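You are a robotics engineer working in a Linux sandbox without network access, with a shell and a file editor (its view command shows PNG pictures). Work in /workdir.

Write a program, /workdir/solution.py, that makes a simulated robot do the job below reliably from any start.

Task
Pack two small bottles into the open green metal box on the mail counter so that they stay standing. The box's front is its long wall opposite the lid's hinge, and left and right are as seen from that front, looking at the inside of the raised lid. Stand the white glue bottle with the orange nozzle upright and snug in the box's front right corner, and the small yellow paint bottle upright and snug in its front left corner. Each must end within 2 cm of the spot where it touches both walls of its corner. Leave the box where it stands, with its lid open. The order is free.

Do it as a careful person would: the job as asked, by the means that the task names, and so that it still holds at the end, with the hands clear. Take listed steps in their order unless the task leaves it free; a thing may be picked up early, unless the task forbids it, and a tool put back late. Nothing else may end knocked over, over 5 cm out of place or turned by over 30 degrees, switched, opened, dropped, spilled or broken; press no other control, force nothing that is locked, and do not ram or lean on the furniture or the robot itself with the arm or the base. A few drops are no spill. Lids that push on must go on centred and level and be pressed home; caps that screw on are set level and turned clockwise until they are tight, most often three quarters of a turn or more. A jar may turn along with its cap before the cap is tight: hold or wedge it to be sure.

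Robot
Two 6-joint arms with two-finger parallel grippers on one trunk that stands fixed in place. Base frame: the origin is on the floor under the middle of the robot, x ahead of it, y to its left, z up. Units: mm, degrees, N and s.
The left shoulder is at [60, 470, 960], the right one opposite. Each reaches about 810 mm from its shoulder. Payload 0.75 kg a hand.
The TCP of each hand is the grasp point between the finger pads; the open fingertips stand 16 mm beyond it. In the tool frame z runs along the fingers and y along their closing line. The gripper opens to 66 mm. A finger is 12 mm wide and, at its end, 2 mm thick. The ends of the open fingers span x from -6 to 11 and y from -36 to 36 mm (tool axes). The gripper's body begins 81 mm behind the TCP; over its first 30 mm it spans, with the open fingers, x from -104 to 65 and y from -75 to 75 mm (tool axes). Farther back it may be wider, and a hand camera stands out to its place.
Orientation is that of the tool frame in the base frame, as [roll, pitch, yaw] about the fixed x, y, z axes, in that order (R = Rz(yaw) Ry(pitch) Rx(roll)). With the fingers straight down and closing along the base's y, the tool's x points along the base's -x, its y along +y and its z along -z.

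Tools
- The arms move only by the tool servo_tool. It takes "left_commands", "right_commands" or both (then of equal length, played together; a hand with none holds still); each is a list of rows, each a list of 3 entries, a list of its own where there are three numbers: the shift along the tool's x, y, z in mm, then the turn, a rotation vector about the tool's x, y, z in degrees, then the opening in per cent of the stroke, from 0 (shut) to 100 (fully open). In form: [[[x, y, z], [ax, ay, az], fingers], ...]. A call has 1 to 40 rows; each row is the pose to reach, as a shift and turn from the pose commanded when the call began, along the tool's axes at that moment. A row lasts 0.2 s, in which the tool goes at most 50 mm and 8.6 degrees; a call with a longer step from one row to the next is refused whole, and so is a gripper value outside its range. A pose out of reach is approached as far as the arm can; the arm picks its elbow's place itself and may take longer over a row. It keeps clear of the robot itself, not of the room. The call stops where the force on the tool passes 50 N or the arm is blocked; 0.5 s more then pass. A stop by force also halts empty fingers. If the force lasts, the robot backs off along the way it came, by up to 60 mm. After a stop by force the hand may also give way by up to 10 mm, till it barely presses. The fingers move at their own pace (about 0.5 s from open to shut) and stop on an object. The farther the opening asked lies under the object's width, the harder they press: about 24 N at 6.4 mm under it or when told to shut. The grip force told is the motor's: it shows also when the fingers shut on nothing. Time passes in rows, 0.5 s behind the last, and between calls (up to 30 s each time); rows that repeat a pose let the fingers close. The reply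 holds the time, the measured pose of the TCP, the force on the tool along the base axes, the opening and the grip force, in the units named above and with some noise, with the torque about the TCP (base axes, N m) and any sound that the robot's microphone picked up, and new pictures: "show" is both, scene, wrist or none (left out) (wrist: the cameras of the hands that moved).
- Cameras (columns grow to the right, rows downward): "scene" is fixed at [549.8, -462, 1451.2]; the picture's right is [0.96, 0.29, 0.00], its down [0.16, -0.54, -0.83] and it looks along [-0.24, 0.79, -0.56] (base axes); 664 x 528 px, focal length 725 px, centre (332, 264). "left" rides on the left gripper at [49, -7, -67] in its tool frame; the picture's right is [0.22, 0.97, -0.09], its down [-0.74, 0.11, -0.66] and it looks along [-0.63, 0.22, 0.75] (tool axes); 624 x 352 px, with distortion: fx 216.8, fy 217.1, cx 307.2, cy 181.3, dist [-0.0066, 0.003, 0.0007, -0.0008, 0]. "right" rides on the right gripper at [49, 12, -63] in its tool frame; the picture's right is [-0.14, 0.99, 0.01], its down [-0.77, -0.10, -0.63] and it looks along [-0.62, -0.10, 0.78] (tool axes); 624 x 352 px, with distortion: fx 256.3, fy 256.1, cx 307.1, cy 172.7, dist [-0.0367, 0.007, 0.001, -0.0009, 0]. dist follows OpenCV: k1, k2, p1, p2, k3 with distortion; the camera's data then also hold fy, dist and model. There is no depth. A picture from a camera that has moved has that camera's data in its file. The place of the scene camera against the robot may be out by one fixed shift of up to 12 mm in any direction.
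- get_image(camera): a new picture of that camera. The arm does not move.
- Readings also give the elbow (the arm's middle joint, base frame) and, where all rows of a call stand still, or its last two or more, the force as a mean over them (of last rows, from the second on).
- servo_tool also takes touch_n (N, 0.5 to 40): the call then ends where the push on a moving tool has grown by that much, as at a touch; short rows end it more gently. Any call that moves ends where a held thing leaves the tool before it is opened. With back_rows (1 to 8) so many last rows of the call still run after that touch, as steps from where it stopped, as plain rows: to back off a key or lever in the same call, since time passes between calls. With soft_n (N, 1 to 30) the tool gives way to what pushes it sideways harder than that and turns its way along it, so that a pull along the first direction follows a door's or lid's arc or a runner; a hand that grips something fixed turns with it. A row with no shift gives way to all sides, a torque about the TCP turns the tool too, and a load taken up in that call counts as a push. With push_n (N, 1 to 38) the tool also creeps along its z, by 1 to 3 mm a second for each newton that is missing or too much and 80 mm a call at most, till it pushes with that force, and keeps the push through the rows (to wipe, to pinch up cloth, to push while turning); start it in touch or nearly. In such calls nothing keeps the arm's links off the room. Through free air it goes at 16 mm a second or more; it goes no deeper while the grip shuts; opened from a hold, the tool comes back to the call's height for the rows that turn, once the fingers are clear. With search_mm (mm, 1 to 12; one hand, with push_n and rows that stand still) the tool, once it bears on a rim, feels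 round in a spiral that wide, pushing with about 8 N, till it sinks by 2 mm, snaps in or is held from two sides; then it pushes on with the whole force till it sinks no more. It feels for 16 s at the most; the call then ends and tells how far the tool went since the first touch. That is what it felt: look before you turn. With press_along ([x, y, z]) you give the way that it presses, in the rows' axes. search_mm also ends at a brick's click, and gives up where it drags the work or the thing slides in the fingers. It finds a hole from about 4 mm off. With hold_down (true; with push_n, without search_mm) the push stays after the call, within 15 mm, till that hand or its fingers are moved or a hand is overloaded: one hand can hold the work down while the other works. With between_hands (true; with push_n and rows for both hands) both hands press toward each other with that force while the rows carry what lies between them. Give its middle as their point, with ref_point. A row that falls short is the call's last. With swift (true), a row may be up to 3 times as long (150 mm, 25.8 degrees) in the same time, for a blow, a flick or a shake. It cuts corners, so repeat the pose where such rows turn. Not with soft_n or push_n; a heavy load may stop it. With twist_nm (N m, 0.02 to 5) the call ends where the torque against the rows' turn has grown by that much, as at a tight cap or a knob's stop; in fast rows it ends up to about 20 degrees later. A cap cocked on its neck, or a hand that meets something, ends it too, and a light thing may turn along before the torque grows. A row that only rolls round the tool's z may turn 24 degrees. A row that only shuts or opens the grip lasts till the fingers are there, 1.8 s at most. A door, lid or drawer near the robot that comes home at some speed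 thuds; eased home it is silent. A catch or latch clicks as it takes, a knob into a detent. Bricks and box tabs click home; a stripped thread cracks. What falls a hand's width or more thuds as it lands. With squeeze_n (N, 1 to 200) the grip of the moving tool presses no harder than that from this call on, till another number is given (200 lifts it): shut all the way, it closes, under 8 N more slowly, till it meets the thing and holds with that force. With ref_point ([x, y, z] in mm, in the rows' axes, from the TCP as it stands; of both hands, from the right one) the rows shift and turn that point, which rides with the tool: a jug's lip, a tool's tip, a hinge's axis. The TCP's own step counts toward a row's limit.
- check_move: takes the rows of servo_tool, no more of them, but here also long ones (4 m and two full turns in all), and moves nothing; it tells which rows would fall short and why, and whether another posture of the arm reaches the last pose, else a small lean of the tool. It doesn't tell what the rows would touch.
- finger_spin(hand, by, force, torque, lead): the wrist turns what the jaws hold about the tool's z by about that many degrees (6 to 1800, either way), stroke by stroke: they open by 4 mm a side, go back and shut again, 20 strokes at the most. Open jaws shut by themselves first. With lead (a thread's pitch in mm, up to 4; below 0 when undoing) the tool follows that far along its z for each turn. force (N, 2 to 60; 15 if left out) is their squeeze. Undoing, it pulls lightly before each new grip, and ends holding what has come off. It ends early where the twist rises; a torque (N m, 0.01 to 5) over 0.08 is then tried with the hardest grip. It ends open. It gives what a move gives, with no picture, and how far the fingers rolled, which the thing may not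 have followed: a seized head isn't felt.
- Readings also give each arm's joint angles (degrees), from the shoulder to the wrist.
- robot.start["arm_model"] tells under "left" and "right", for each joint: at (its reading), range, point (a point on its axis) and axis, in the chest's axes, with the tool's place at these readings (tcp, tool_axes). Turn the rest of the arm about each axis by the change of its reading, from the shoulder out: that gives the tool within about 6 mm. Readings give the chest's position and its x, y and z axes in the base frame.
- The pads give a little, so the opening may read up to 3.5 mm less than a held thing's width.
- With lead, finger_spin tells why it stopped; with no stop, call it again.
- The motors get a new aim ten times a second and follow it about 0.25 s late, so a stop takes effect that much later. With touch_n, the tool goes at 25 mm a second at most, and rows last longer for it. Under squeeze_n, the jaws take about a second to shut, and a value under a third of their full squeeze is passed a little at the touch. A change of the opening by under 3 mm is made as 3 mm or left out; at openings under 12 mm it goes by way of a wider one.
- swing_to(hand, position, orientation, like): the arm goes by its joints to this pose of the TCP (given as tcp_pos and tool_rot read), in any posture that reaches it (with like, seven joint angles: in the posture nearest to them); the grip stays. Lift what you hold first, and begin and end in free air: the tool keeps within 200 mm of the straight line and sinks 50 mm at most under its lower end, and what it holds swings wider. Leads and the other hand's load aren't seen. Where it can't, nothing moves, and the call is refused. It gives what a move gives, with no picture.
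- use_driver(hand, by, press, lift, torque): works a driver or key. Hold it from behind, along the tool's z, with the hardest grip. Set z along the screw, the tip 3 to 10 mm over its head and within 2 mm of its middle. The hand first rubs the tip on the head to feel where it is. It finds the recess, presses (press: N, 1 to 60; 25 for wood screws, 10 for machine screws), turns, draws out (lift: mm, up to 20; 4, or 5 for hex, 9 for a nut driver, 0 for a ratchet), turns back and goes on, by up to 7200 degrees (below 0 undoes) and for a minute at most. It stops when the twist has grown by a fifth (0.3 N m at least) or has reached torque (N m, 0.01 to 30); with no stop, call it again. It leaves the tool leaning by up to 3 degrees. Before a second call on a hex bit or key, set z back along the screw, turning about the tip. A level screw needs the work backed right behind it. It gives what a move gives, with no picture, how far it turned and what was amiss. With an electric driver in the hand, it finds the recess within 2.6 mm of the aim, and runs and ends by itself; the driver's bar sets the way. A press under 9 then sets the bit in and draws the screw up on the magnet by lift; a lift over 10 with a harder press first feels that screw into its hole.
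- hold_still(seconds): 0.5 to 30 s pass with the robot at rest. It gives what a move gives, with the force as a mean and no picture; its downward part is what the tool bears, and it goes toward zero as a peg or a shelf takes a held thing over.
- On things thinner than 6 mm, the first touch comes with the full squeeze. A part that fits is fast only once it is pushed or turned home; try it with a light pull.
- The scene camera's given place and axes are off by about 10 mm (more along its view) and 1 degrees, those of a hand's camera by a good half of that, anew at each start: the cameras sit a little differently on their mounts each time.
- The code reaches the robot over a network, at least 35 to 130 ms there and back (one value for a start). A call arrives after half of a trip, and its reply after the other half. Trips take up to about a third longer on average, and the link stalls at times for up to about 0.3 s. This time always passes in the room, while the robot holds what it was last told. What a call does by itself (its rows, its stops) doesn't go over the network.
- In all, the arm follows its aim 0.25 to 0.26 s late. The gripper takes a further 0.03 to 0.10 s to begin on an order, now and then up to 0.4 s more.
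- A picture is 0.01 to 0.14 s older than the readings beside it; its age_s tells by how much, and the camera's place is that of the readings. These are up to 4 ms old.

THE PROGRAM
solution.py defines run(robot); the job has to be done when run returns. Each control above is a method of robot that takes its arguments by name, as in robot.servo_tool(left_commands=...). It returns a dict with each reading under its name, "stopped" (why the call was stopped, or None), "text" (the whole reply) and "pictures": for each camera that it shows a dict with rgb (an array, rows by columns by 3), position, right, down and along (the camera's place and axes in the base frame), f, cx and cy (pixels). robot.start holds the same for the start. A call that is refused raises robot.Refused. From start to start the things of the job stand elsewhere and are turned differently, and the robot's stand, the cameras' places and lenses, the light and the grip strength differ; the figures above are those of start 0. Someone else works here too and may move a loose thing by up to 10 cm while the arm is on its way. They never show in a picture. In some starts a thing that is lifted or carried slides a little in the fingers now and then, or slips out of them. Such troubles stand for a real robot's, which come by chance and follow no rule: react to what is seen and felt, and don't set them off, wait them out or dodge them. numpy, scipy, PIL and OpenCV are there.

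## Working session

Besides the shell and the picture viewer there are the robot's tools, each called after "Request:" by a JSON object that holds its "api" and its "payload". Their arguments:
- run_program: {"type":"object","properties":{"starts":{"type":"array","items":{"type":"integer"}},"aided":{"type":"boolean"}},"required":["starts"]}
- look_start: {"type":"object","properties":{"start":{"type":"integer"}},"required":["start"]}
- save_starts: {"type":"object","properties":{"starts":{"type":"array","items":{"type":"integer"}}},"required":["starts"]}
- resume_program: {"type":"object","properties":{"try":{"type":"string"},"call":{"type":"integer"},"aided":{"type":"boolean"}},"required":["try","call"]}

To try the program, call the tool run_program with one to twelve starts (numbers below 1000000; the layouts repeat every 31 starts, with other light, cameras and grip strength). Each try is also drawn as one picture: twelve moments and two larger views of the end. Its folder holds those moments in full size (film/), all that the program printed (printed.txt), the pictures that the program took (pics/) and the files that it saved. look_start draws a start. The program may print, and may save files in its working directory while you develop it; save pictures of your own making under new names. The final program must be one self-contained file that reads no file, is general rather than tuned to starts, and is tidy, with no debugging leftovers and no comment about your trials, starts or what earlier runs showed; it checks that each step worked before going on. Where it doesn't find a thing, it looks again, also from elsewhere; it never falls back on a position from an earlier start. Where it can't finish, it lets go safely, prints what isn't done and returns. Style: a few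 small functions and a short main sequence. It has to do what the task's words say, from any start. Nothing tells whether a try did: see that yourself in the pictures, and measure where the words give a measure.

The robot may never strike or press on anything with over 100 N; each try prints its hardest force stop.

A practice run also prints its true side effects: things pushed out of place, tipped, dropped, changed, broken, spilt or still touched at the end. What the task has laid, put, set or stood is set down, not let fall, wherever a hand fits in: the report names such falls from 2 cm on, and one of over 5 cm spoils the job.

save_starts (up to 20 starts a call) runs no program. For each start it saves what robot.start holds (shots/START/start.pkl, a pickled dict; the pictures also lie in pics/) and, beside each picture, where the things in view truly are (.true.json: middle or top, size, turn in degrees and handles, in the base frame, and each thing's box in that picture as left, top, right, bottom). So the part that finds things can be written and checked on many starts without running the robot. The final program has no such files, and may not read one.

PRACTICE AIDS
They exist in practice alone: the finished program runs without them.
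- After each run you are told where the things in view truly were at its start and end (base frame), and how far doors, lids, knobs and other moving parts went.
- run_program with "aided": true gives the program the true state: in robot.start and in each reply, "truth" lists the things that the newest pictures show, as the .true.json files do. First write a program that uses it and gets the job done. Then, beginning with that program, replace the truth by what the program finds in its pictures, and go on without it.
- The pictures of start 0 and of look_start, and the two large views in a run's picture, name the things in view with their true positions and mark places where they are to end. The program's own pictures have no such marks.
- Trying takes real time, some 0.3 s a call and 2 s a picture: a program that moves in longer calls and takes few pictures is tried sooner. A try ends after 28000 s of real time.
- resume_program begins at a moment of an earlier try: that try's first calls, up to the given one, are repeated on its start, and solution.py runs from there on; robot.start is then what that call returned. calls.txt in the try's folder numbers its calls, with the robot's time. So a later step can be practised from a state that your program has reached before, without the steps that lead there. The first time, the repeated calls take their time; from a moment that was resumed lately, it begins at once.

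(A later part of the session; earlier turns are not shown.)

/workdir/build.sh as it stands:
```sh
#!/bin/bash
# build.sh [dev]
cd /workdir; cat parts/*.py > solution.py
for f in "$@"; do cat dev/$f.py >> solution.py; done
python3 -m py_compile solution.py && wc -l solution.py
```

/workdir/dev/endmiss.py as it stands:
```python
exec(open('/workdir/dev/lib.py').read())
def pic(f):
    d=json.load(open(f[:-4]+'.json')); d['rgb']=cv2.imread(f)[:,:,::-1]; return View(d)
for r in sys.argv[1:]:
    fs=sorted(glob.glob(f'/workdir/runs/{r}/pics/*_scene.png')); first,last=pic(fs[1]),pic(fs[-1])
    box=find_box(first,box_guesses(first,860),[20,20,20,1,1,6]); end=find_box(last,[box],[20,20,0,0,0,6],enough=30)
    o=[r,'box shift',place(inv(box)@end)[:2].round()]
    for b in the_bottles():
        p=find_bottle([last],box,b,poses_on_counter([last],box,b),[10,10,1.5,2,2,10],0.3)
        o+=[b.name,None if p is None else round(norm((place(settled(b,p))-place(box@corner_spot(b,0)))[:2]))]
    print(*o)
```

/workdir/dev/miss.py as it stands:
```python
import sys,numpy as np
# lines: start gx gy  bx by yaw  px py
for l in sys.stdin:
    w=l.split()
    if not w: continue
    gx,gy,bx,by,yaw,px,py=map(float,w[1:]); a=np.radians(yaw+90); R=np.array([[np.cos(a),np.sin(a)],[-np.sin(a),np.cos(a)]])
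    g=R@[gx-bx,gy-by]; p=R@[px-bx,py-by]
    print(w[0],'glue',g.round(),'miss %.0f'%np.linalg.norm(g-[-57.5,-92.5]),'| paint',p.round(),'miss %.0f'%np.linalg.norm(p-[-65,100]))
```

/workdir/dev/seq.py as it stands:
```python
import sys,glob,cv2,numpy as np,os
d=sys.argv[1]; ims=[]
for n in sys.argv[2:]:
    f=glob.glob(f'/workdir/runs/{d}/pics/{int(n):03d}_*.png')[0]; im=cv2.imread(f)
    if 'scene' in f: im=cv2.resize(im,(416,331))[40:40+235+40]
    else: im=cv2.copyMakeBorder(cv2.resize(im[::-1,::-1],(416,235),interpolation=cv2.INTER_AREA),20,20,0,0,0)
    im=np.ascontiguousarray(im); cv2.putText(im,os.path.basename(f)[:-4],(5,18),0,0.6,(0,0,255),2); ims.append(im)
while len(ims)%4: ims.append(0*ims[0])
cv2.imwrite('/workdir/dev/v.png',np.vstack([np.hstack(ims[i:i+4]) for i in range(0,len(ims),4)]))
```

```bash
cd /workdir; cat > dev/calls.py <<'E'
import glob,os,sys
d='/workdir/runs/'+sys.argv[1]
calls=[l.split() for l in open(d+'/calls.txt') if l[0].isdigit()]
pics=sorted(os.path.basename(p)[:-4] for p in glob.glob(d+'/pics/*.png'))[3:]
m={c[0]:p for c,p in zip([c for c in calls if c[3]=='get_image'],pics)}
print(' | '.join(f"{c[0]} {c[1]} {m.get(c[0],c[3][:2])} {' '.join(c[4:])}".strip() for c in calls[int(sys.argv[2]):int(sys.argv[3])]))
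E
python3 dev/calls.py 042_start263 100 400; echo; python3 dev/calls.py 042_start270 0 400
```

```text
101 151.2 119_scene | 102 152.0 120_left | 103 153.7 se | 104 154.9 se | 105 154.9 123_scene | 106 155.6 124_left | 107 157.5 se | 108 157.6 126_left | 109 160.3 se | 110 161.3 se | 111 162.3 se | 112 163.1 se | 113 164.5 se | 114 167.1 se | 115 167.2 134_scene | 116 167.9 135_left | 117 170.4 136_scene | 118 171.2 137_left | 119 176.5 se | 120 178.2 sw | 121 179.2 se | 122 185.6 se | 123 186.6 se | 124 187.6 se | 125 188.7 se | 126 188.8 146_scene | 127 189.6 147_right | 128 191.9 148_right | 129 194.8 se | 130 194.9 150_right | 131 197.2 se | 132 197.2 152_right | 133 198.6 se | 134 200.2 se | 135 201.6 se | 136 201.6 157_right | 137 204.6 se | 138 205.4 se | 139 207.0 se | 140 209.6 se | 141 209.7 162_scene | 142 210.3 163_right | 143 212.6 se | 144 214.3 sw | 145 214.4 166_scene | 146 215.3 167_right | 147 220.8 se | 148 229.4 se | 149 230.4 se | 150 230.5 172_scene | 151 231.2 173_right | 152 232.8 174_right | 153 235.6 se | 154 235.8 176_right | 155 238.0 se | 156 238.9 se | 157 239.0 179_right | 158 240.4 se | 159 242.0 se | 160 244.2 se | 161 244.3 184_right | 162 247.6 se | 163 248.4 se | 164 250.0 se | 165 252.6 se | 166 252.7 189_scene | 167 253.4 190_right | 168 256.4 se | 169 258.9 sw | 170 259.0 193_scene | 171 259.9 194_right | 172 265.6 se | 173 274.2 se | 174 275.8 se | 175 276.9 se | 176 278.0 se | 177 279.0 se | 178 279.1 202_scene | 179 279.9 203_right | 180 281.5 204_right | 181 284.4 se | 182 284.7 206_right | 183 287.0 se | 184 288.0 se | 185 288.1 209_right | 186 289.3 se | 187 290.9 se | 188 293.1 se | 189 293.2 213_right | 190 297.5 se | 191 306.1 se | 192 307.9 se | 193 307.9 218_scene | 194 308.7 219_right | 195 310.4 se | 196 312.6 se | 197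 312.7 222_scene | 198 313.5 223_right | 199 317.2 se | 200 318.2 se | 201 319.4 se | 202 319.5 227_right | 203 320.3 228_right | 204 321.1 229_right | 205 321.9 230_right | 206 325.8 se | 207 326.8 se | 208 329.5 se | 209 330.5 se | 210 330.6 236_scene | 211 331.3 237_right | 212 333.2 se | 213 334.2 se | 214 336.6 se | 215 337.6 se | 216 337.9 242_scene | 217 338.5 243_right | 218 340.4 se | 219 340.5 245_right | 220 342.5 se | 221 343.5 se | 222 344.5 se | 223 345.5 se | 224 346.5 se | 225 347.5 se | 226 348.3 se | 227 350.0 se | 228 352.6 se | 229 352.7 255_scene | 230 353.3 256_right | 231 357.5 se | 232 361.4 se | 233 362.3 se | 234 362.4 260_scene | 235 363.2 261_right | 236 366.7 262_right | 237 369.5 se | 238 370.5 se | 239 370.6 265_right | 240 372.8 se | 241 373.8 se | 242 373.9 268_right | 243 375.1 se | 244 376.7 se | 245 378.1 se | 246 378.1 272_right | 247 381.7 se | 248 382.5 se | 249 384.3 se | 250 386.9 se | 251 387.0 278_scene | 252 387.6 279_right | 253 389.8 se | 254 391.5 sw | 255 391.6 282_scene | 256 392.4 283_right | 257 398.7 se | 258 407.3 se | 259 408.3 se | 260 409.5 se | 261 409.6 288_scene | 262 410.4 289_right | 263 412.7 290_right | 264 415.5 se | 265 415.6 292_right | 266 417.7 se | 267 418.7 se | 268 419.7 se | 269 419.8 296_right | 270 421.2 se | 271 422.2 se | 272 423.0 se | 273 424.6 se | 274 426.8 se | 275 426.9 302_right | 276 430.9 se | 277 438.8 se | 278 439.5 se | 279 441.1 se | 280 443.8 se | 281 443.9 309_scene | 282 444.6 310_right | 283 447.5 se | 284 449.6 sw | 285 450.7 se | 286 452.7 sw | 287 452.8 315_scene | 288 453.8 316_left | 289 457.8 se | 290 461.6 se | 291 462.6 se | 292 463.5 se | 293 464.5 se | 294 464.6 322_scene | 295 465.5 323_left | 296 468.6 324_left | 297 471.5 se | 298 471.6 326_left | 299 473.8 se | 300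 473.9 328_left | 301 475.1 se | 302 476.7 se | 303 478.1 se | 304 478.2 332_left | 305 479.9 se | 306 481.3 se | 307 482.3 se | 308 482.4 336_scene | 309 483.2 337_left | 310 484.8 se | 311 485.8 se | 312 485.9 340_scene | 313 486.6 341_left | 314 488.4 se | 315 488.5 343_left | 316 491.2 se | 317 492.2 se | 318 493.2 se | 319 494.2 se | 320 495.2 se | 321 496.0 se | 322 497.6 se | 323 500.2 se | 324 500.3 352_scene | 325 501.0 353_left | 326 502.5 354_scene | 327 503.1 355_left | 328 506.5 se | 329 508.0 sw | 330 508.0 358_scene | 331 508.8 359_left | 332 511.9 se | 333 513.6 sw

1 1.0 se | 2 3.0 sw | 3 4.4 se | 4 6.8 sw | 5 6.9 006_scene | 6 9.2 se | 7 10.7 sw | 8 10.8 009_left | 9 13.3 010_scene | 10 14.1 011_left | 11 18.4 se | 12 20.0 sw | 13 21.0 se | 14 23.2 sw | 15 23.3 017_right | 16 26.1 se | 17 30.1 se | 18 31.1 se | 19 32.1 se | 20 33.1 se | 21 33.2 025_scene | 22 34.1 026_right | 23 36.4 027_right | 24 39.1 se | 25 40.1 se | 26 40.2 031_right | 27 42.4 se | 28 42.5 033_right | 29 43.9 se | 30 44.7 se | 31 46.3 se | 32 47.7 se | 33 47.9 039_right | 34 49.6 se | 35 52.0 se | 36 53.0 se | 37 53.1 044_scene | 38 53.9 045_right | 39 55.6 se | 40 56.6 se | 41 56.7 048_scene | 42 57.5 049_right | 43 59.4 se | 44 59.5 051_right | 45 61.7 se | 46 62.7 se | 47 63.7 se | 48 64.7 se | 49 65.7 se | 50 66.7 se | 51 67.5 se | 52 69.5 se | 53 72.2 se | 54 72.3 063_scene | 55 73.2 064_right | 56 78.4 se | 57 80.5 sw | 58 81.7 se | 59 88.3 se | 60 89.3 se | 61 90.3 se | 62 91.3 se | 63 91.4 074_scene | 64 92.1 075_left | 65 94.3 076_left | 66 97.1 se | 67 98.1 se | 68 98.2 080_left | 69 100.4 se | 70 100.5 082_left | 71 101.8 se | 72 103.4 se | 73 104.8 se | 74 104.9 087_left | 75 108.0 se | 76 114.4 se | 77 114.5 091_scene | 78 115.3 092_left | 79 117.1 se | 80 119.1 se | 81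 119.2 095_scene | 82 119.9 096_left | 83 121.9 se | 84 122.0 098_left | 85 124.6 se | 86 125.6 se | 87 126.7 se | 88 127.6 se | 89 128.4 se | 90 130.1 se | 91 132.7 se | 92 132.8 108_scene | 93 133.6 109_left | 94 136.3 110_scene | 95 137.1 111_left | 96 141.7 se | 97 145.7 se | 98 146.7 se | 99 146.8 116_scene | 100 147.5 117_left | 101 149.1 118_left | 102 151.9 se | 103 152.0 120_left | 104 154.0 se | 105 154.1 122_left | 106 155.4 se | 107 157.0 se | 108 158.4 se | 109 158.5 127_left | 110 161.0 se | 111 161.1 129_left | 112 162.9 se | 113 165.7 se | 114 166.9 se | 115 167.0 134_scene | 116 167.6 135_left | 117 169.3 se | 118 170.3 se | 119 171.3 se | 120 171.4 139_scene | 121 172.2 140_left | 122 174.1 se | 123 174.2 142_left | 124 176.3 se | 125 177.3 se | 126 178.3 se | 127 179.1 se | 128 180.7 se | 129 183.3 se | 130 183.4 150_scene | 131 184.3 151_left | 132 188.9 se | 133 190.5 se | 134 191.5 se | 135 191.6 155_scene | 136 192.5 156_left | 137 195.3 157_left | 138 198.3 se | 139 198.4 159_left | 140 200.8 se | 141 200.9 161_left | 142 202.1 se | 143 203.7 se | 144 205.1 se | 145 205.2 166_left | 146 208.4 se | 147 211.2 se | 148 211.3 169_scene | 149 212.1 170_left | 150 213.8 se | 151 215.4 se | 152 215.4 173_scene | 153 216.2 174_left | 154 218.8 se | 155 218.9 176_left | 156 221.8 se | 157 222.8 se | 158 223.8 se | 159 224.8 se | 160 225.8 se | 161 226.7 se | 162 227.5 se | 163 229.1 se | 164 231.7 se | 165 231.8 187_scene | 166 232.7 188_left | 167 235.0 189_scene | 168 235.8 190_left | 169 239.5 se | 170 241.3 sw | 171 241.4 193_scene | 172 242.2 194_left | 173 245.6 se | 174 247.1 sw
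```

View /workdir/runs/042_start263/film.png

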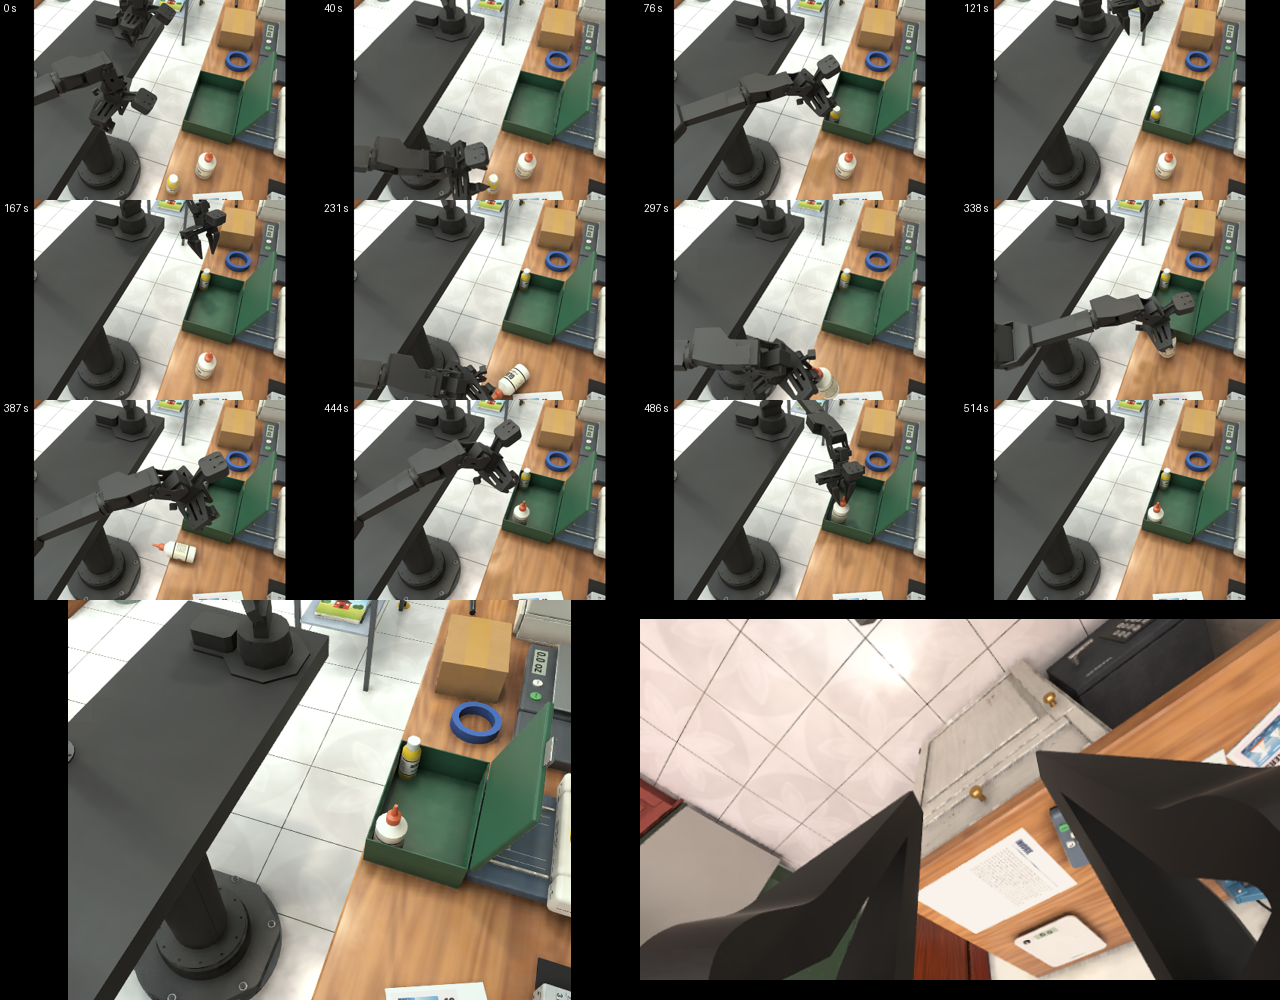

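```bash
cd /workdir && python3 dev/seq.py 042_start263 288 289 292 296 302 309 310 213 218 219 223 227 && cp dev/v.png dev/v1.png && python3 dev/seq.py 042_start270 116 117 122 127 129 134 135 140 142 150 151 166
```

```text
(no output)
```

View /workdir/dev/v1.png

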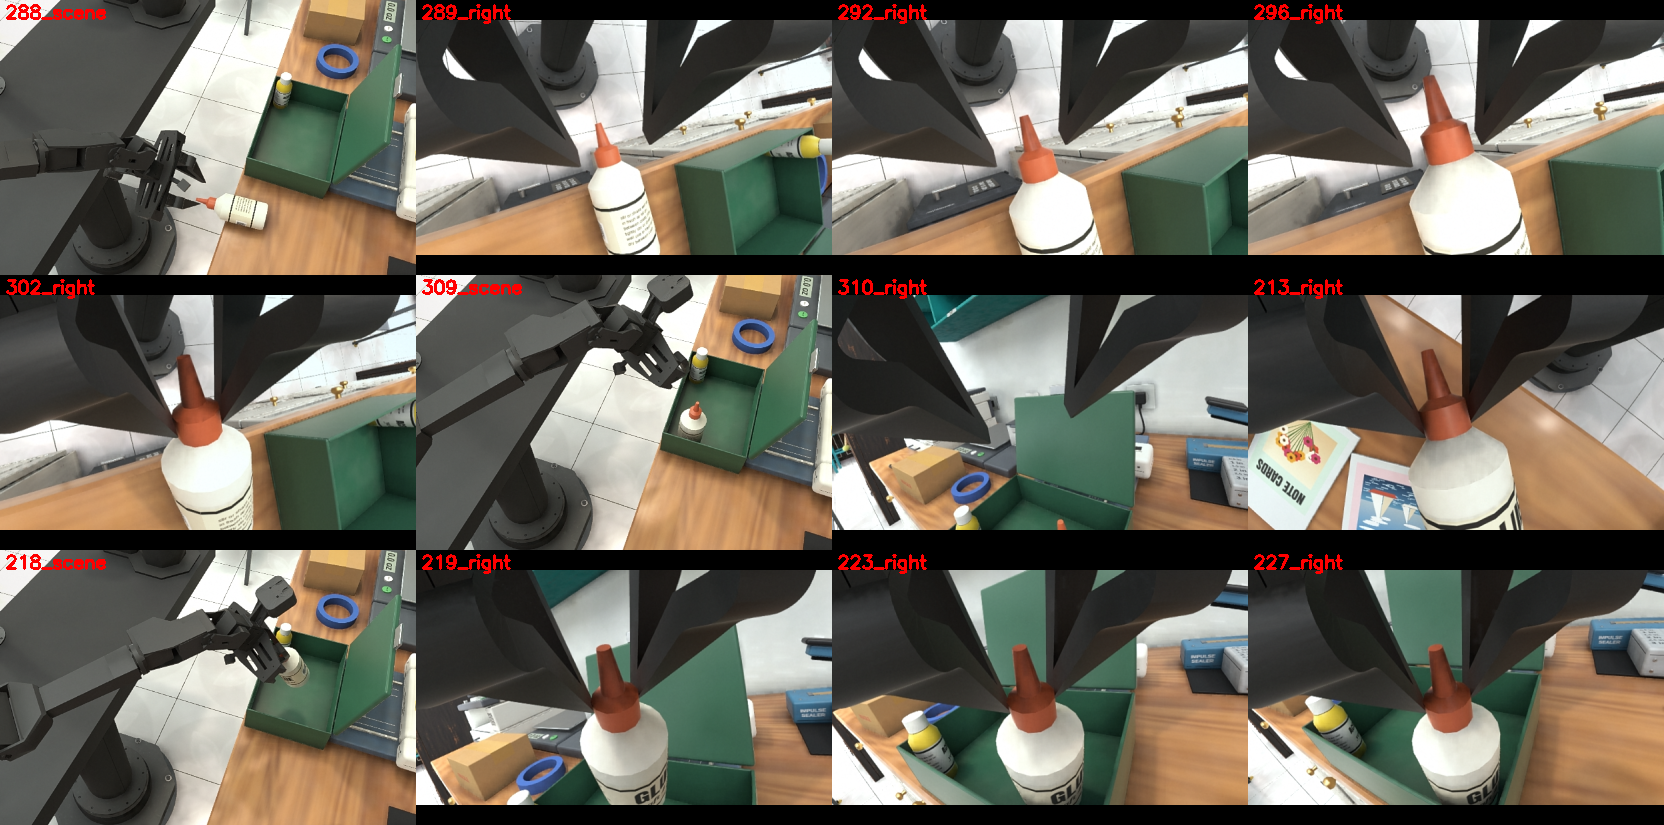

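View /workdir/dev/v.png

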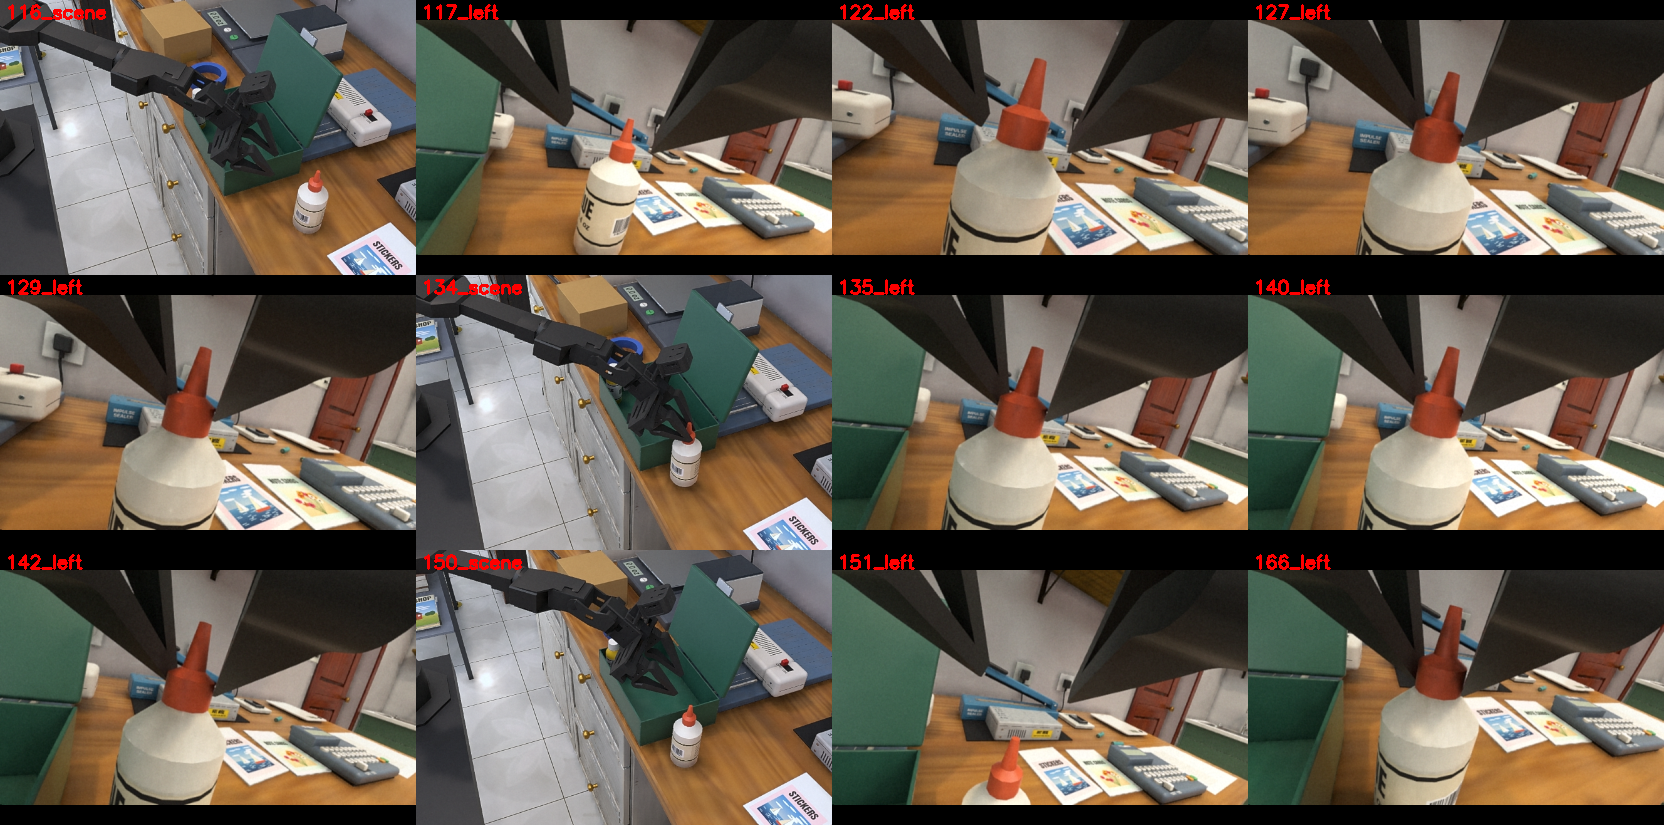

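```bash
cd /workdir && cat > dev/probe.py <<'E'
def run(robot):
    r = robot.start
    print(' | '.join(l for l in r['text'].split('\n') if l.startswith(('left_t','left_c','left_f','left_g','left_j','right_t','right_c','right_f','right_g','right_j', 'stop', 'row', 'sound')) or 'row' in l)[:1100])
    for t in robot.get_image(camera='scene').get('truth', []):
        if 'bottle' in t['name'] or t['name'] == 'cash box':
            print({k: v for k, v in t.items() if k in ('name', 'centre', 'yaw', 'tilt', 'axis', 'up')})
    robot.get_image(camera='right'); robot.get_image(camera='left')
E
cp dev/probe.py solution.py
```

```text
(no output)
```

Request:
{"api": "resume_program", "payload": {"try": "042_start263", "call": 276, "aided": true}}

```text
start 263: the program ran to its end; ended at 431 s after 3 calls; force stops 0; side effects: glue bottle tipped; glue bottle is still touched; picture: runs/043_start263/film.png
truly, at the start (base frame, mm): glue bottle middle [592.0, -116.0, 922.0], turned -156.0 degrees; cash box inside top [557.0, 122.0, 855.0], turned -87.0 degrees; acrylic paint bottle middle [519.0, -205.0, 901.0], turned 46.0 degrees; cash box middle [557.0, 122.0, 887.0], turned -87.0 degrees; sticker pack middle [671.0, -209.0, 854.0], turned -64.0 degrees; cash box lid middle [671.0, 128.0, 1006.0], turned to 105.0 degrees (shut 0.0, open 105.0); label maker V key middle [582.0, -458.0, 879.0], slid to -0.0 (shut 0.0, open 3.0); label maker B key middle [579.0, -475.0, 879.0], slid to -0.0 (shut 0.0, open 3.0); note card pack middle [685.0, -334.0, 854.0], turned -87.0 degrees
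truly, at the end (base frame, mm): 
truly, parts that move: cash box lid turns from 0 (shut) to 105 (open) degrees: 105 at the start, 105 to 105 on the way, 105 at the end; label maker V key slides from 0 (shut) to 3 (open) mm: -0 at the start, -0 to -0 on the way, -0 at the end; label maker B key slides from 0 (shut) to 3 (open) mm: -0 at the start, -0 to -0 on the way, -0 at the end; label maker H key slides from 0 (shut) to 3 (open) mm: -0 at the start, -0 to -0 on the way, -0 at the end; label maker U key slides from 0 (shut) to 3 (open) mm: -0 at the start, -0 to -0 on the way, -0 at the end; laminator switch slides from 0 (shut) to 16 (open) mm: 0 at the start, 0 to 0 on the way, 0 at the end
left_tcp_pos: [264.0, 545.6, 1137.7] | left_tool_rot: [178.1, 4.7, -161.5] | left_contact_force: [-2.8, -0.5, -3.3] | left_finger_gap: 46.6 | left_grasp_force: 0.1 | left_joint angles: [-18.5, -27.7, 0.0, 101.6, -2.0, 101.5, -0.5] | right_tcp_pos: [429.4, -100.8, 1060.5] | right_tool_rot: [-158.0, -29.6, -6.8] | right_contact_force: [1.3, 1.0, -11.4] | right_finger_gap: 23.3 | right_grasp_force: 32.8 | right_joint angles: [48.6, 9.6, 0.0, 85.1, -12.3, 50.8, -125.7]
```

Request:
{"api": "resume_program", "payload": {"try": "042_start263", "call": 277, "aided": true}}

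```text
start 263: the program ran to its end; ended at 439 s after 3 calls; force stops 0; side effects: glue bottle was dropped, not set down; glue bottle was let fall 9 cm into its place; picture: runs/044_start263/film.png
truly, at the start (base frame, mm): glue bottle middle [592.0, -116.0, 922.0], turned -156.0 degrees; cash box inside top [557.0, 122.0, 855.0], turned -87.0 degrees; acrylic paint bottle middle [519.0, -205.0, 901.0], turned 46.0 degrees; cash box middle [557.0, 122.0, 887.0], turned -87.0 degrees; sticker pack middle [671.0, -209.0, 854.0], turned -64.0 degrees; cash box lid middle [671.0, 128.0, 1006.0], turned to 105.0 degrees (shut 0.0, open 105.0); label maker V key middle [582.0, -458.0, 879.0], slid to -0.0 (shut 0.0, open 3.0); label maker B key middle [579.0, -475.0, 879.0], slid to -0.0 (shut 0.0, open 3.0); note card pack middle [685.0, -334.0, 854.0], turned -87.0 degrees
truly, at the end (base frame, mm): 
truly, parts that move: cash box lid turns from 0 (shut) to 105 (open) degrees: 105 at the start, 105 to 105 on the way, 105 at the end; label maker V key slides from 0 (shut) to 3 (open) mm: -0 at the start, -0 to -0 on the way, -0 at the end; label maker B key slides from 0 (shut) to 3 (open) mm: -0 at the start, -0 to -0 on the way, -0 at the end
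left_tcp_pos: [264.0, 545.6, 1137.7] | left_tool_rot: [178.1, 4.7, -161.5] | left_contact_force: [-2.8, -0.5, -3.3] | left_finger_gap: 46.6 | left_grasp_force: 0.1 | left_joint angles: [-18.5, -27.7, 0.0, 101.6, -2.0, 101.5, -0.5] | right_tcp_pos: [497.0, 21.3, 1071.5] | right_tool_rot: [-176.8, 45.3, -123.5] | right_contact_force: [-11.3, -13.0, -7.4] | right_finger_gap: 0.0 | right_grasp_force: 25.6 | right_joint angles: [47.3, 34.2, 0.0, 48.6, 4.3, 52.0, -9.2] | stopped in row 33 (right hand): the held thing left the tool; the commanded pose is now the measured one
```

Request:
{"api": "resume_program", "payload": {"try": "042_start270", "call": 110, "aided": true}}

```text
start 270: the program ran to its end; ended at 161 s after 3 calls; force stops 1, the hardest at 50 N; side effects: glue bottle is still touched; picture: runs/045_start270/film.png
truly, at the start (base frame, mm): glue bottle middle [613.0, 8.0, 930.0], turned 175.0 degrees; cash box inside top [581.0, 243.0, 863.0], turned -90.0 degrees; acrylic paint bottle middle [567.0, -59.0, 909.0], turned -106.0 degrees; cash box middle [581.0, 243.0, 895.0], turned -90.0 degrees; cash box lid middle [695.0, 242.0, 1014.0], turned to 105.0 degrees (shut 0.0, open 105.0); label maker switch middle [567.0, -289.0, 892.0], slid to 0.0 (shut 0.0, open 16.0); label maker Z key middle [586.0, -287.0, 887.0], slid to -0.0 (shut 0.0, open 3.0); tape roll middle [610.0, 500.0, 872.0], turned -82.0 degrees; label maker X key middle [584.0, -304.0, 887.0], slid to -0.0 (shut 0.0, open 3.0); label maker A key middle [606.0, -283.0, 887.0], slid to -0.0 (shut 0.0, open 3.0); label maker C key middle [582.0, -322.0, 887.0], slid to -0.0 (shut 0.0, open 3.0); label maker S key middle [604.0, -300.0, 887.0], slid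 to -0.0 (shut 0.0, open 3.0)
truly, at the end (base frame, mm): glue bottle middle [610.0, 12.0, 931.0], turned 175.0 degrees; cash box inside top [581.0, 243.0, 863.0], turned -90.0 degrees; acrylic paint bottle middle [524.0, 339.0, 912.0], turned -73.0 degrees; sticker pack middle [688.0, -108.0, 862.0], turned -84.0 degrees; cash box lid middle [695.0, 242.0, 1014.0], turned to 105.0 degrees (shut 0.0, open 105.0); cash box middle [581.0, 243.0, 895.0], turned -90.0 degrees; note card pack middle [676.0, -223.0, 862.0], turned -94.0 degrees; laminator switch middle [844.0, 159.0, 941.0], slid to 0.0 (shut 0.0, open 16.0); label maker Q key middle [627.0, -279.0, 887.0], slid to -0.0 (shut 0.0, open 3.0); label maker A key middle [606.0, -283.0, 887.0], slid to -0.0 (shut 0.0, open 3.0); label maker Z key middle [586.0, -287.0, 887.0], slid to -0.0 (shut 0.0, open 3.0); label maker switch middle [567.0, -289.0, 892.0], slid to 0.0 (shut 0.0, open 16.0); label maker W key middle [625.0, -297.0, 887.0], slid to -0.0 (shut 0.0, open 3.0); bag sealer middle [887.0, -99.0, 898.0], turned -90.0 degrees; label maker S key middle [604.0, -300.0, 887.0], slid to -0.0 (shut 0.0, open 3.0); label maker X key middle [584.0, -304.0, 887.0], slid to -0.0 (shut 0.0, open 3.0)
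truly, parts that move: cash box lid turns from 0 (shut) to 105 (open) degrees: 105 at the start, 105 to 105 on the way, 105 at the end; label maker switch slides from 0 (shut) to 16 (open) mm: 0 at the start, 0 to 0 on the way, 0 at the end; label maker Z key slides from 0 (shut) to 3 (open) mm: -0 at the start, -0 to -0 on the way, -0 at the end; label maker X key slides from 0 (shut) to 3 (open) mm: -0 at the start, -0 to -0 on the way, -0 at the end; label maker A key slides from 0 (shut) to 3 (open) mm: -0 at the start, -0 to -0 on the way, -0 at the end; label maker C key slides from 0 (shut) to 3 (open) mm: -0 at the start, -0 to -0 on the way, -0 at the end; label maker S key slides from 0 (shut) to 3 (open) mm: -0 at the start, -0 to -0 on the way, -0 at the end; label maker Q key slides from 0 (shut) to 3 (open) mm: -0 at the start, -0 to -0 on the way, -0 at the end
left_tcp_pos: [609.6, 20.8, 989.6] | left_tool_rot: [-174.7, 52.3, 148.3] | left_contact_force: [-3.0, 1.2, -1.5] | left_finger_gap: 23.2 | left_grasp_force: 28.9 | left_joint angles: [39.5, 44.4, 0.0, 49.7, -1.5, 33.5, 5.9] | right_tcp_pos: [272.5, -539.0, 1150.3] | right_tool_rot: [177.3, 2.0, 161.7] | right_contact_force: [-2.8, 0.6, -3.1] | right_finger_gap: 47.0 | right_grasp_force: 0.1 | right_joint angles: [-20.5, -24.3, 0.0, 96.4, 2.9, 105.9, -1.4] | stops so far: 1, the hardest at 50 N | stopped in row 5 (left hand): the force on the tool passed its limit at 50 N (the readings are from after the stop); the commanded pose is now the measured one
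{'name': 'glue bottle', 'centre': [610.0, 12.0, 931.0], 'yaw': 175.0, 'tilt': 1}
{'name': 'acrylic paint bottle', 'centre': [524.0, 339.0, 912.0], 'yaw': -73.0, 'tilt': 0}
{'name': 'cash box', 'centre': [581.0, 243.0, 895.0], 'yaw': -90.0, 'tilt': 0}
```

```bash
cd /workdir && ./build.sh; ls runs | tail -4
```

```text
1110 solution.py
042_start271
043_start263
044_start263
045_start270
```

```bash
cd /workdir && ls runs/043_start263/pics | tail -8; python3 - <<'E'
import cv2,glob,numpy as np
fs=['runs/042_start263/pics/296_right.png','runs/042_start263/pics/302_right.png',sorted(glob.glob('runs/043_start263/pics/*_right.png'))[-1],'runs/042_start263/pics/209_right.png','runs/042_start263/pics/213_right.png','runs/042_start263/pics/245_right.png','runs/042_start263/pics/157_right.png','runs/042_start263/pics/272_right.png']
ims=[]
for f in fs:
    im=cv2.imread(f)[::-1,::-1][60:300,170:410]; im=cv2.resize(im,(400,400),interpolation=cv2.INTER_CUBIC); cv2.putText(im,f[5:8]+' '+f.split('/')[-1],(5,20),0,0.6,(0,255,0),2); ims.append(im)
cv2.imwrite('dev/v.png',np.vstack([np.hstack(ims[:4]),np.hstack(ims[4:])]))
E
grep -n -B2 -A28 "^class Bottle" parts/b_vision.py | head -80; grep -n -A12 "^def the_bottles" parts/b_vision.py
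```

```text
320_scene.json
320_scene.png
321_right.json
321_right.png
322_left.json
322_left.png
```

View /workdir/dev/v.png

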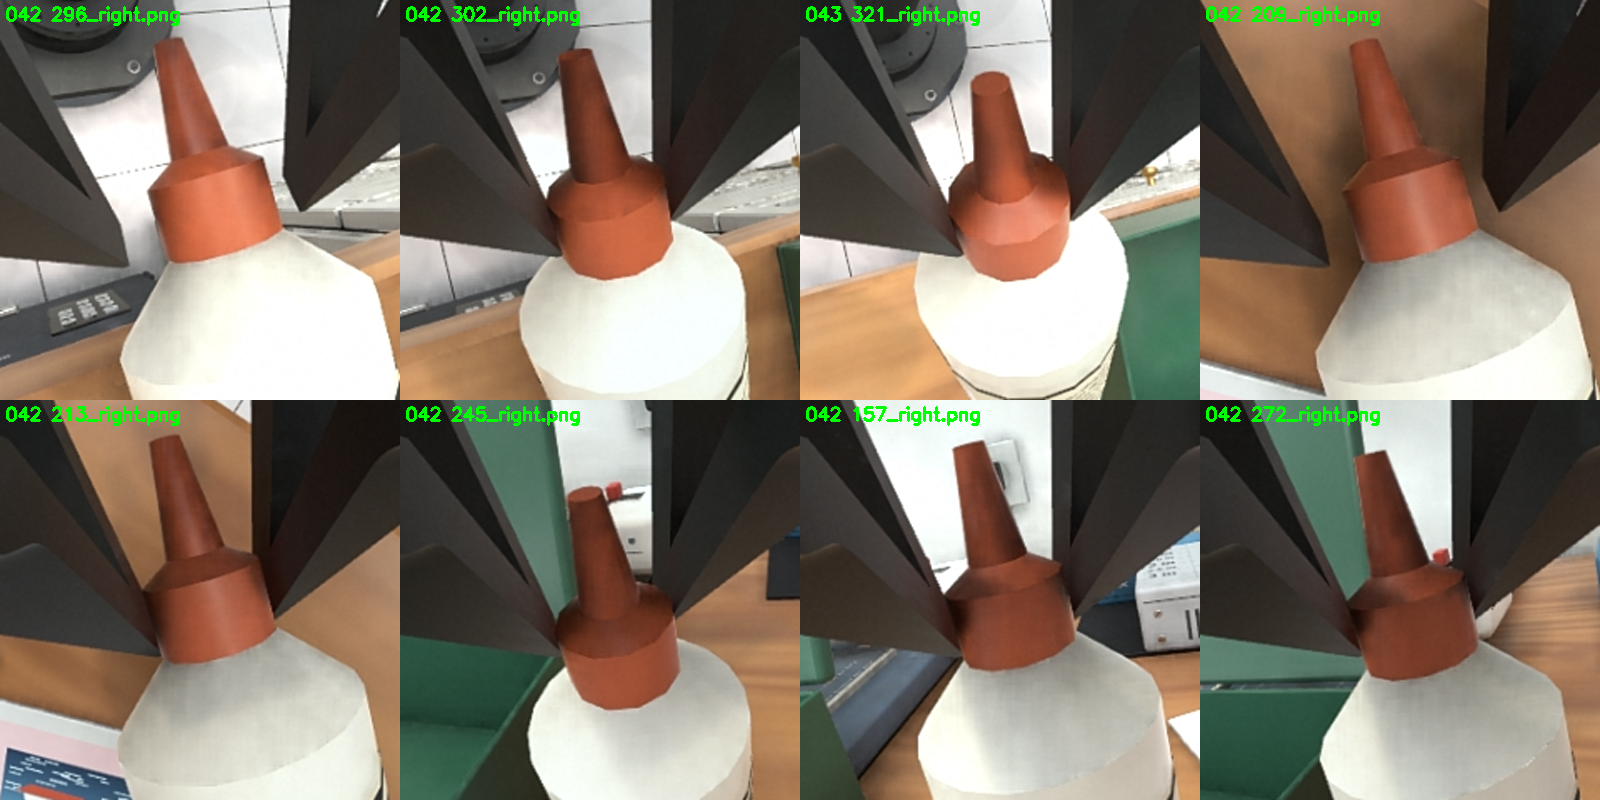

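```bash
cd /workdir && cmp solution.py <(cat old/parts9/*.py) && echo "solution = clean parts9"; cmp solution.py runs/042_start271/solution.py && echo "same as run 042"
python3 dev/miss.py <<'E'
260 492 6 534 95 -84 466 178
261 514 90 569 178 -93 520 278
262 474 156 515 250 -84 451 337
264 546 58 603 139 -95 558 239
265 537 189 576 285 -85 512 371
266 501 138 549 231 -87 488 321
267 488 94 533 186 -88 474 281
268 501 97 556 179 -91 500 273
269 559 49 621 128 -97 573 230
271 542 134 584 225 -87 521 315
E
OMP_NUM_THREADS=1 python3 dev/endmiss.py 042_start263 042_start270 042_start271; grep -n "class Bottle\|def the_bottles" parts/*.py; sed -n '/^class Bottle/,/^def corner_spot/p' parts/a_geom.py
```

```text
solution = clean parts9
same as run 042
260 glue [-51. -84.] miss 11 | paint [-59.  90.] miss 12
261 glue [-50. -91.] miss 7 | paint [-54.  97.] miss 11
262 glue [-51. -89.] miss 8 | paint [-55.  93.] miss 12
264 glue [-50. -86.] miss 10 | paint [-54.  96.] miss 12
265 glue [-47. -92.] miss 10 | paint [-56.  91.] miss 12
266 glue [-53. -90.] miss 5 | paint [-56.  93.] miss 11
267 glue [-48. -90.] miss 10 | paint [-56.  97.] miss 10
268 glue [-54. -83.] miss 10 | paint [-58.  93.] miss 10
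269 glue [-52. -86.] miss 9 | paint [-60.  95.] miss 7
271 glue [-47. -89.] miss 11 | paint [-58.  93.] miss 10
042_start263 box shift [-0.  2.] paint bottle 7 glue bottle 8
042_start270 box shift [ 0. -0.] paint bottle 10 glue bottle 12
042_start271 box shift [0. 0.] paint bottle 10 glue bottle 13
parts/a_geom.py:81:class Bottle:
parts/a_geom.py:117:def the_bottles():
class Bottle:
    name: str
    side: int       # +1 goes to the left corner, -1 to the right one
    colour: str     # the colour that tells it apart
    mark: float     # the height at which that colour shows best
    grips: list     # heights at which it can be pinched, the best first
    profile: list   # (height, radius, colour from there up)
    pose: np.ndarray = None
    packed: bool = False
    slipped: bool = False       # it last left the fingers without being set down
    failed: list = field(default_factory=list)      # (arm, hold) of the tries that did not get it up

    def radius(self, height=0.0):
        return np.interp(height, *zip(*[row[:2] for row in self.profile]))

    @property
    def height(self):
        return self.profile[-1][0]

    def contains(self, radius, height):
        return (radius < self.radius(height) - 1) & (height > 0) & (height < self.height)

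    def skin(self):
        return np.concatenate([z * Z + self.radius(z) * RING[::2] for z in np.linspace(5, self.height, 8)])

    def bands(self):
        """The surface in rings of even width: height, radius, normal (outward, upward) and colour of each."""
        corners = [(0, 0, self.profile[0][2]), *self.profile, (self.height, 0, None)]
        rings = []
        for (*low, colour), (*high, _) in zip(corners, corners[1:]):
            rise, widening = unit(np.subtract(high, low))
            count = max(round(norm(np.subtract(high, low)) / 7), 1)
            rings += [(*middle, rise, -widening, colour) for middle in np.linspace(low, high, 2 * count + 1)[1::2]]
        return map(np.array, zip(*rings))


def the_bottles():
    paint = Bottle("paint bottle", side=+1, colour="yellow", mark=70.0, grips=[89.5, 56, 14], profile=[
        (0, 17.5, "yellow"), (17.5, 17.5, "white"), (60.8, 17.5, "yellow"), (69.7, 17.3, "yellow"),
        (81.4, 11.7, "white"), (98, 11.7, "white")])
    glue = Bottle("glue bottle", side=-1, colour="orange", mark=108.0, grips=[108, 66, 16], profile=[
        (0, 26.0, "white"), (85, 26.0, "white"), (100, 11.7, "orange"), (113.8, 11.7, "orange"),
        (118.3, 5.8, "orange"), (140, 2.9, "orange")])
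    return [paint, glue]


def corner_spot(bottle, gap):
```

View /workdir/runs/042_start270/film.png

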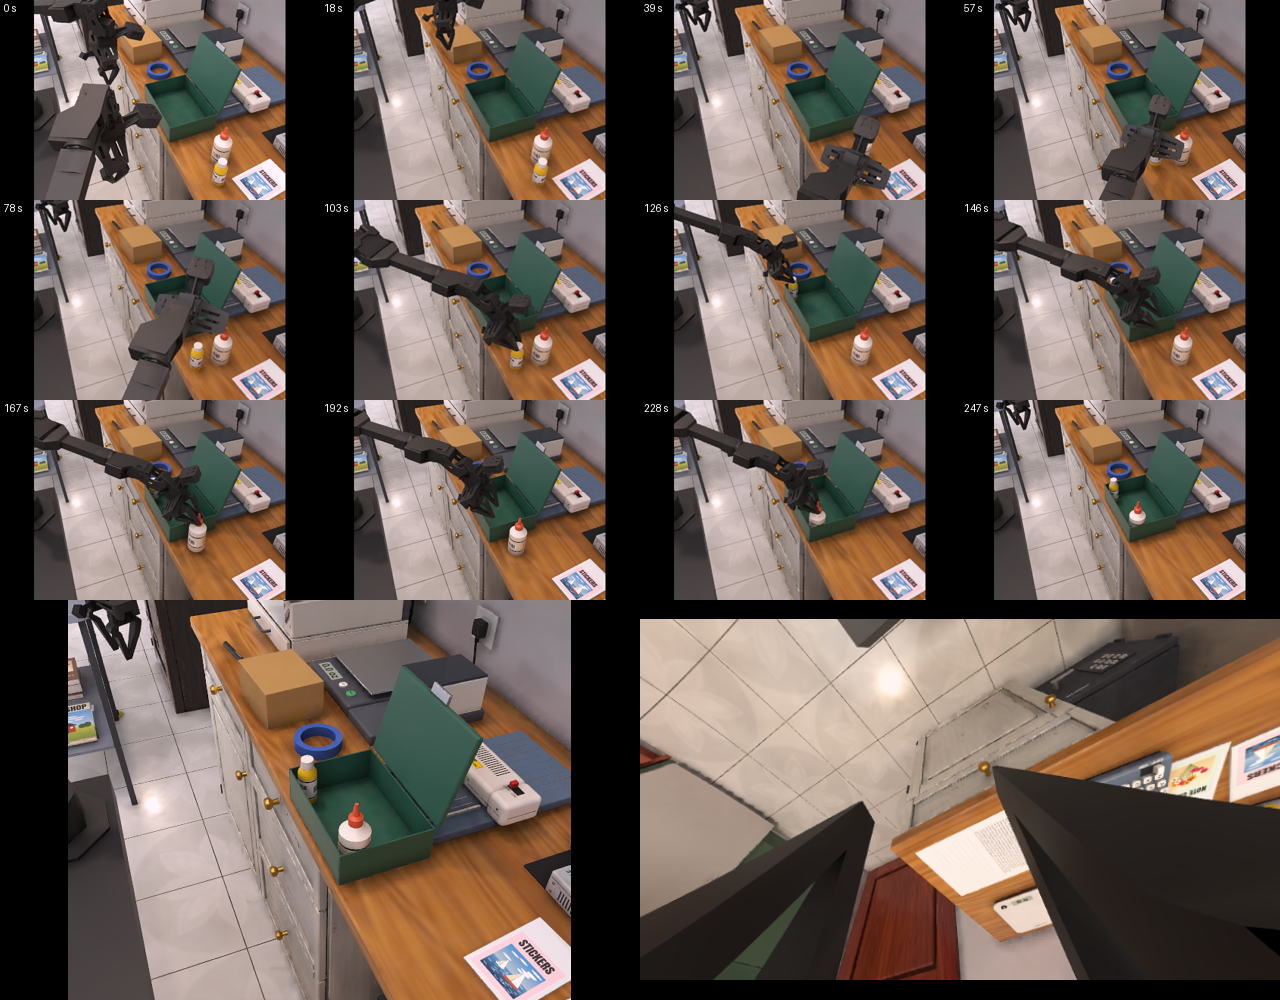

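```bash
cd /workdir && ./build.sh spy
```

```text
1202 solution.py
```

Request:
{"api": "resume_program", "payload": {"try": "042_start263", "call": 253, "aided": true}}

```text
start 263: the program ran to its end; ended at 606 s after 132 calls; force stops 0; side effects: none; picture: runs/046_start263/film.png
truly, at the start (base frame, mm): glue bottle middle [592.0, -116.0, 922.0], turned -156.0 degrees; cash box inside top [557.0, 122.0, 855.0], turned -87.0 degrees; acrylic paint bottle middle [519.0, -205.0, 901.0], turned 46.0 degrees; cash box middle [557.0, 122.0, 887.0], turned -87.0 degrees; sticker pack middle [671.0, -209.0, 854.0], turned -64.0 degrees; cash box lid middle [671.0, 128.0, 1006.0], turned to 105.0 degrees (shut 0.0, open 105.0); label maker V key middle [582.0, -458.0, 879.0], slid to -0.0 (shut 0.0, open 3.0); label maker B key middle [579.0, -475.0, 879.0], slid to -0.0 (shut 0.0, open 3.0); note card pack middle [685.0, -334.0, 854.0], turned -87.0 degrees
truly, at the end (base frame, mm): 
truly, parts that move: cash box lid turns from 0 (shut) to 105 (open) degrees: 105 at the start, 105 to 105 on the way, 105 at the end; label maker V key slides from 0 (shut) to 3 (open) mm: -0 at the start, -0 to -0 on the way, -0 at the end; label maker B key slides from 0 (shut) to 3 (open) mm: -0 at the start, -0 to -0 on the way, -0 at the end; label maker H key slides from 0 (shut) to 3 (open) mm: -0 at the start, -0 to -0 on the way, -0 at the end; label maker U key slides from 0 (shut) to 3 (open) mm: -0 at the start, -0 to -0 on the way, -0 at the end; laminator switch slides from 0 (shut) to 16 (open) mm: 0 at the start, 0 to 0 on the way, 0 at the end; label maker switch slides from 0 (shut) to 16 (open) mm: 0 at the start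, 0 to 0 on the way, 0 at the end; label maker Z key slides from 0 (shut) to 3 (open) mm: -0 at the start, -0 to -0 on the way, -0 at the end
Setback with the glue bottle: the glue bottle has left the fingers
```

```bash
cd /workdir && d=$(ls -d runs/* | tail -1); echo $d; grep -E "PLAN|hold pad|MISHAP|STOP|fingers|miss" $d/out.txt | cut -c1-150 | uniq; ./build.sh
```

```text
runs/046_start263
 397.1 c6 align left [0.9 0.4 -0.5 -1.9 0.6 0.3] box [557 120 850] [2.6] n227 fingers74
 397.1 c8 miss paint bottle 7.4
 397.1 c10 miss glue bottle inf
 410.2 c15 align right [0.2 0.7 -1.0 -3.6 2.2 -2.3] box [557 120 850] [2.6] n242 fingers79
 414.0 c19 miss glue bottle inf
 414.0 c19 PLAN glue bottle right pad[0 0 108] tilt55 to [-52 -88 2]
 444.3 c34   fingers 0 gap 23.3 at [-125 -220 28] q [49 -57 93 -33 22 -100]
 446.7 c36   hold pad[1 -0 108] tilt29 gap 23.3 off [0.5 0.1 0.0 -3.8 1.3 -2.4]
 458.1 c38 STOP stopped in row 31 (right hand): the held thing left the tool; the commanded pose is now the measured one
 458.1 c38 MISHAP in carry stopped in row 31 (right hand): the held thing left the tool; the commanded pose is now the measured one
 458.1 c38 MISHAP in check_hold the glue bottle has left the fingers
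 460.6 c40   fingers 44 gap 43.7 at [-62 -108 218] q [48 -47 41 0 50 -12]
 463.2 c43 miss glue bottle inf
 471.8 c49 miss glue bottle inf
 471.8 c49 PLAN glue bottle left pad[0 0 66] tilt75 to [0 -78 2]
 498.9 c63   fingers 0 gap 49.8 at [-36 37 31] q [-29 -33 42 -15 82 -114]
 501.1 c65   hold pad[-1 -0 66] tilt74 gap 49.8 off [0.7 0.2 -0.6 -2.0 0.9 0.5]
 518.8 c71   hold pad[-1 -0 66] tilt74 gap 49.8 off [0.7 0.2 -0.6 -2.0 0.9 0.5]
 523.7 c75   hold pad[-1 -0 66] tilt74 gap 49.4 off [0.7 0.2 -0.6 -2.0 0.9 0.5]
 526.3 c77   hold pad[-5 -0 65] tilt67 gap 49.4 off [0.7 0.2 -0.6 -2.0 0.9 0.5]
 536.2 c85   fingers 73 gap 65.9 at [4 -69 72] q [-25 -29 50 -73 58 101]
 539.0 c88 miss glue bottle 63.9
 539.0 c88 PLAN glue bottle left pad[0 0 108] tilt40 to [-52 -88 2]
 570.1 c103   fingers 0 gap 23.1 at [4 -71 116] q [-40 -42 48 -3 44 7]
 571.5 c105   hold pad[1 -1 110] tilt40 gap 23.1 off [0.9 0.4 -0.6 -2.2 0.5 0.5]
 576.1 c110   hold pad[1 -1 110] tilt40 gap 23.1 off [0.9 0.3 -0.5 -2.2 0.6 0.5]
 579.7 c114   hold pad[1 -1 110] tilt40 gap 23.1 off [0.9 0.3 -0.5 -2.2 0.6 0.5]
 582.1 c116   hold pad[1 -1 110] tilt40 gap 23.1 off [0.9 0.3 -0.4 -2.2 0.6 0.5]
 589.0 c121   fingers 47 gap 47.0 at [-47 -89 115] q [-45 -48 60 4 37 -3]
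 591.6 c124 miss glue bottle 8.5
 600.1 c130 miss paint bottle 6.3
1110 solution.py
```

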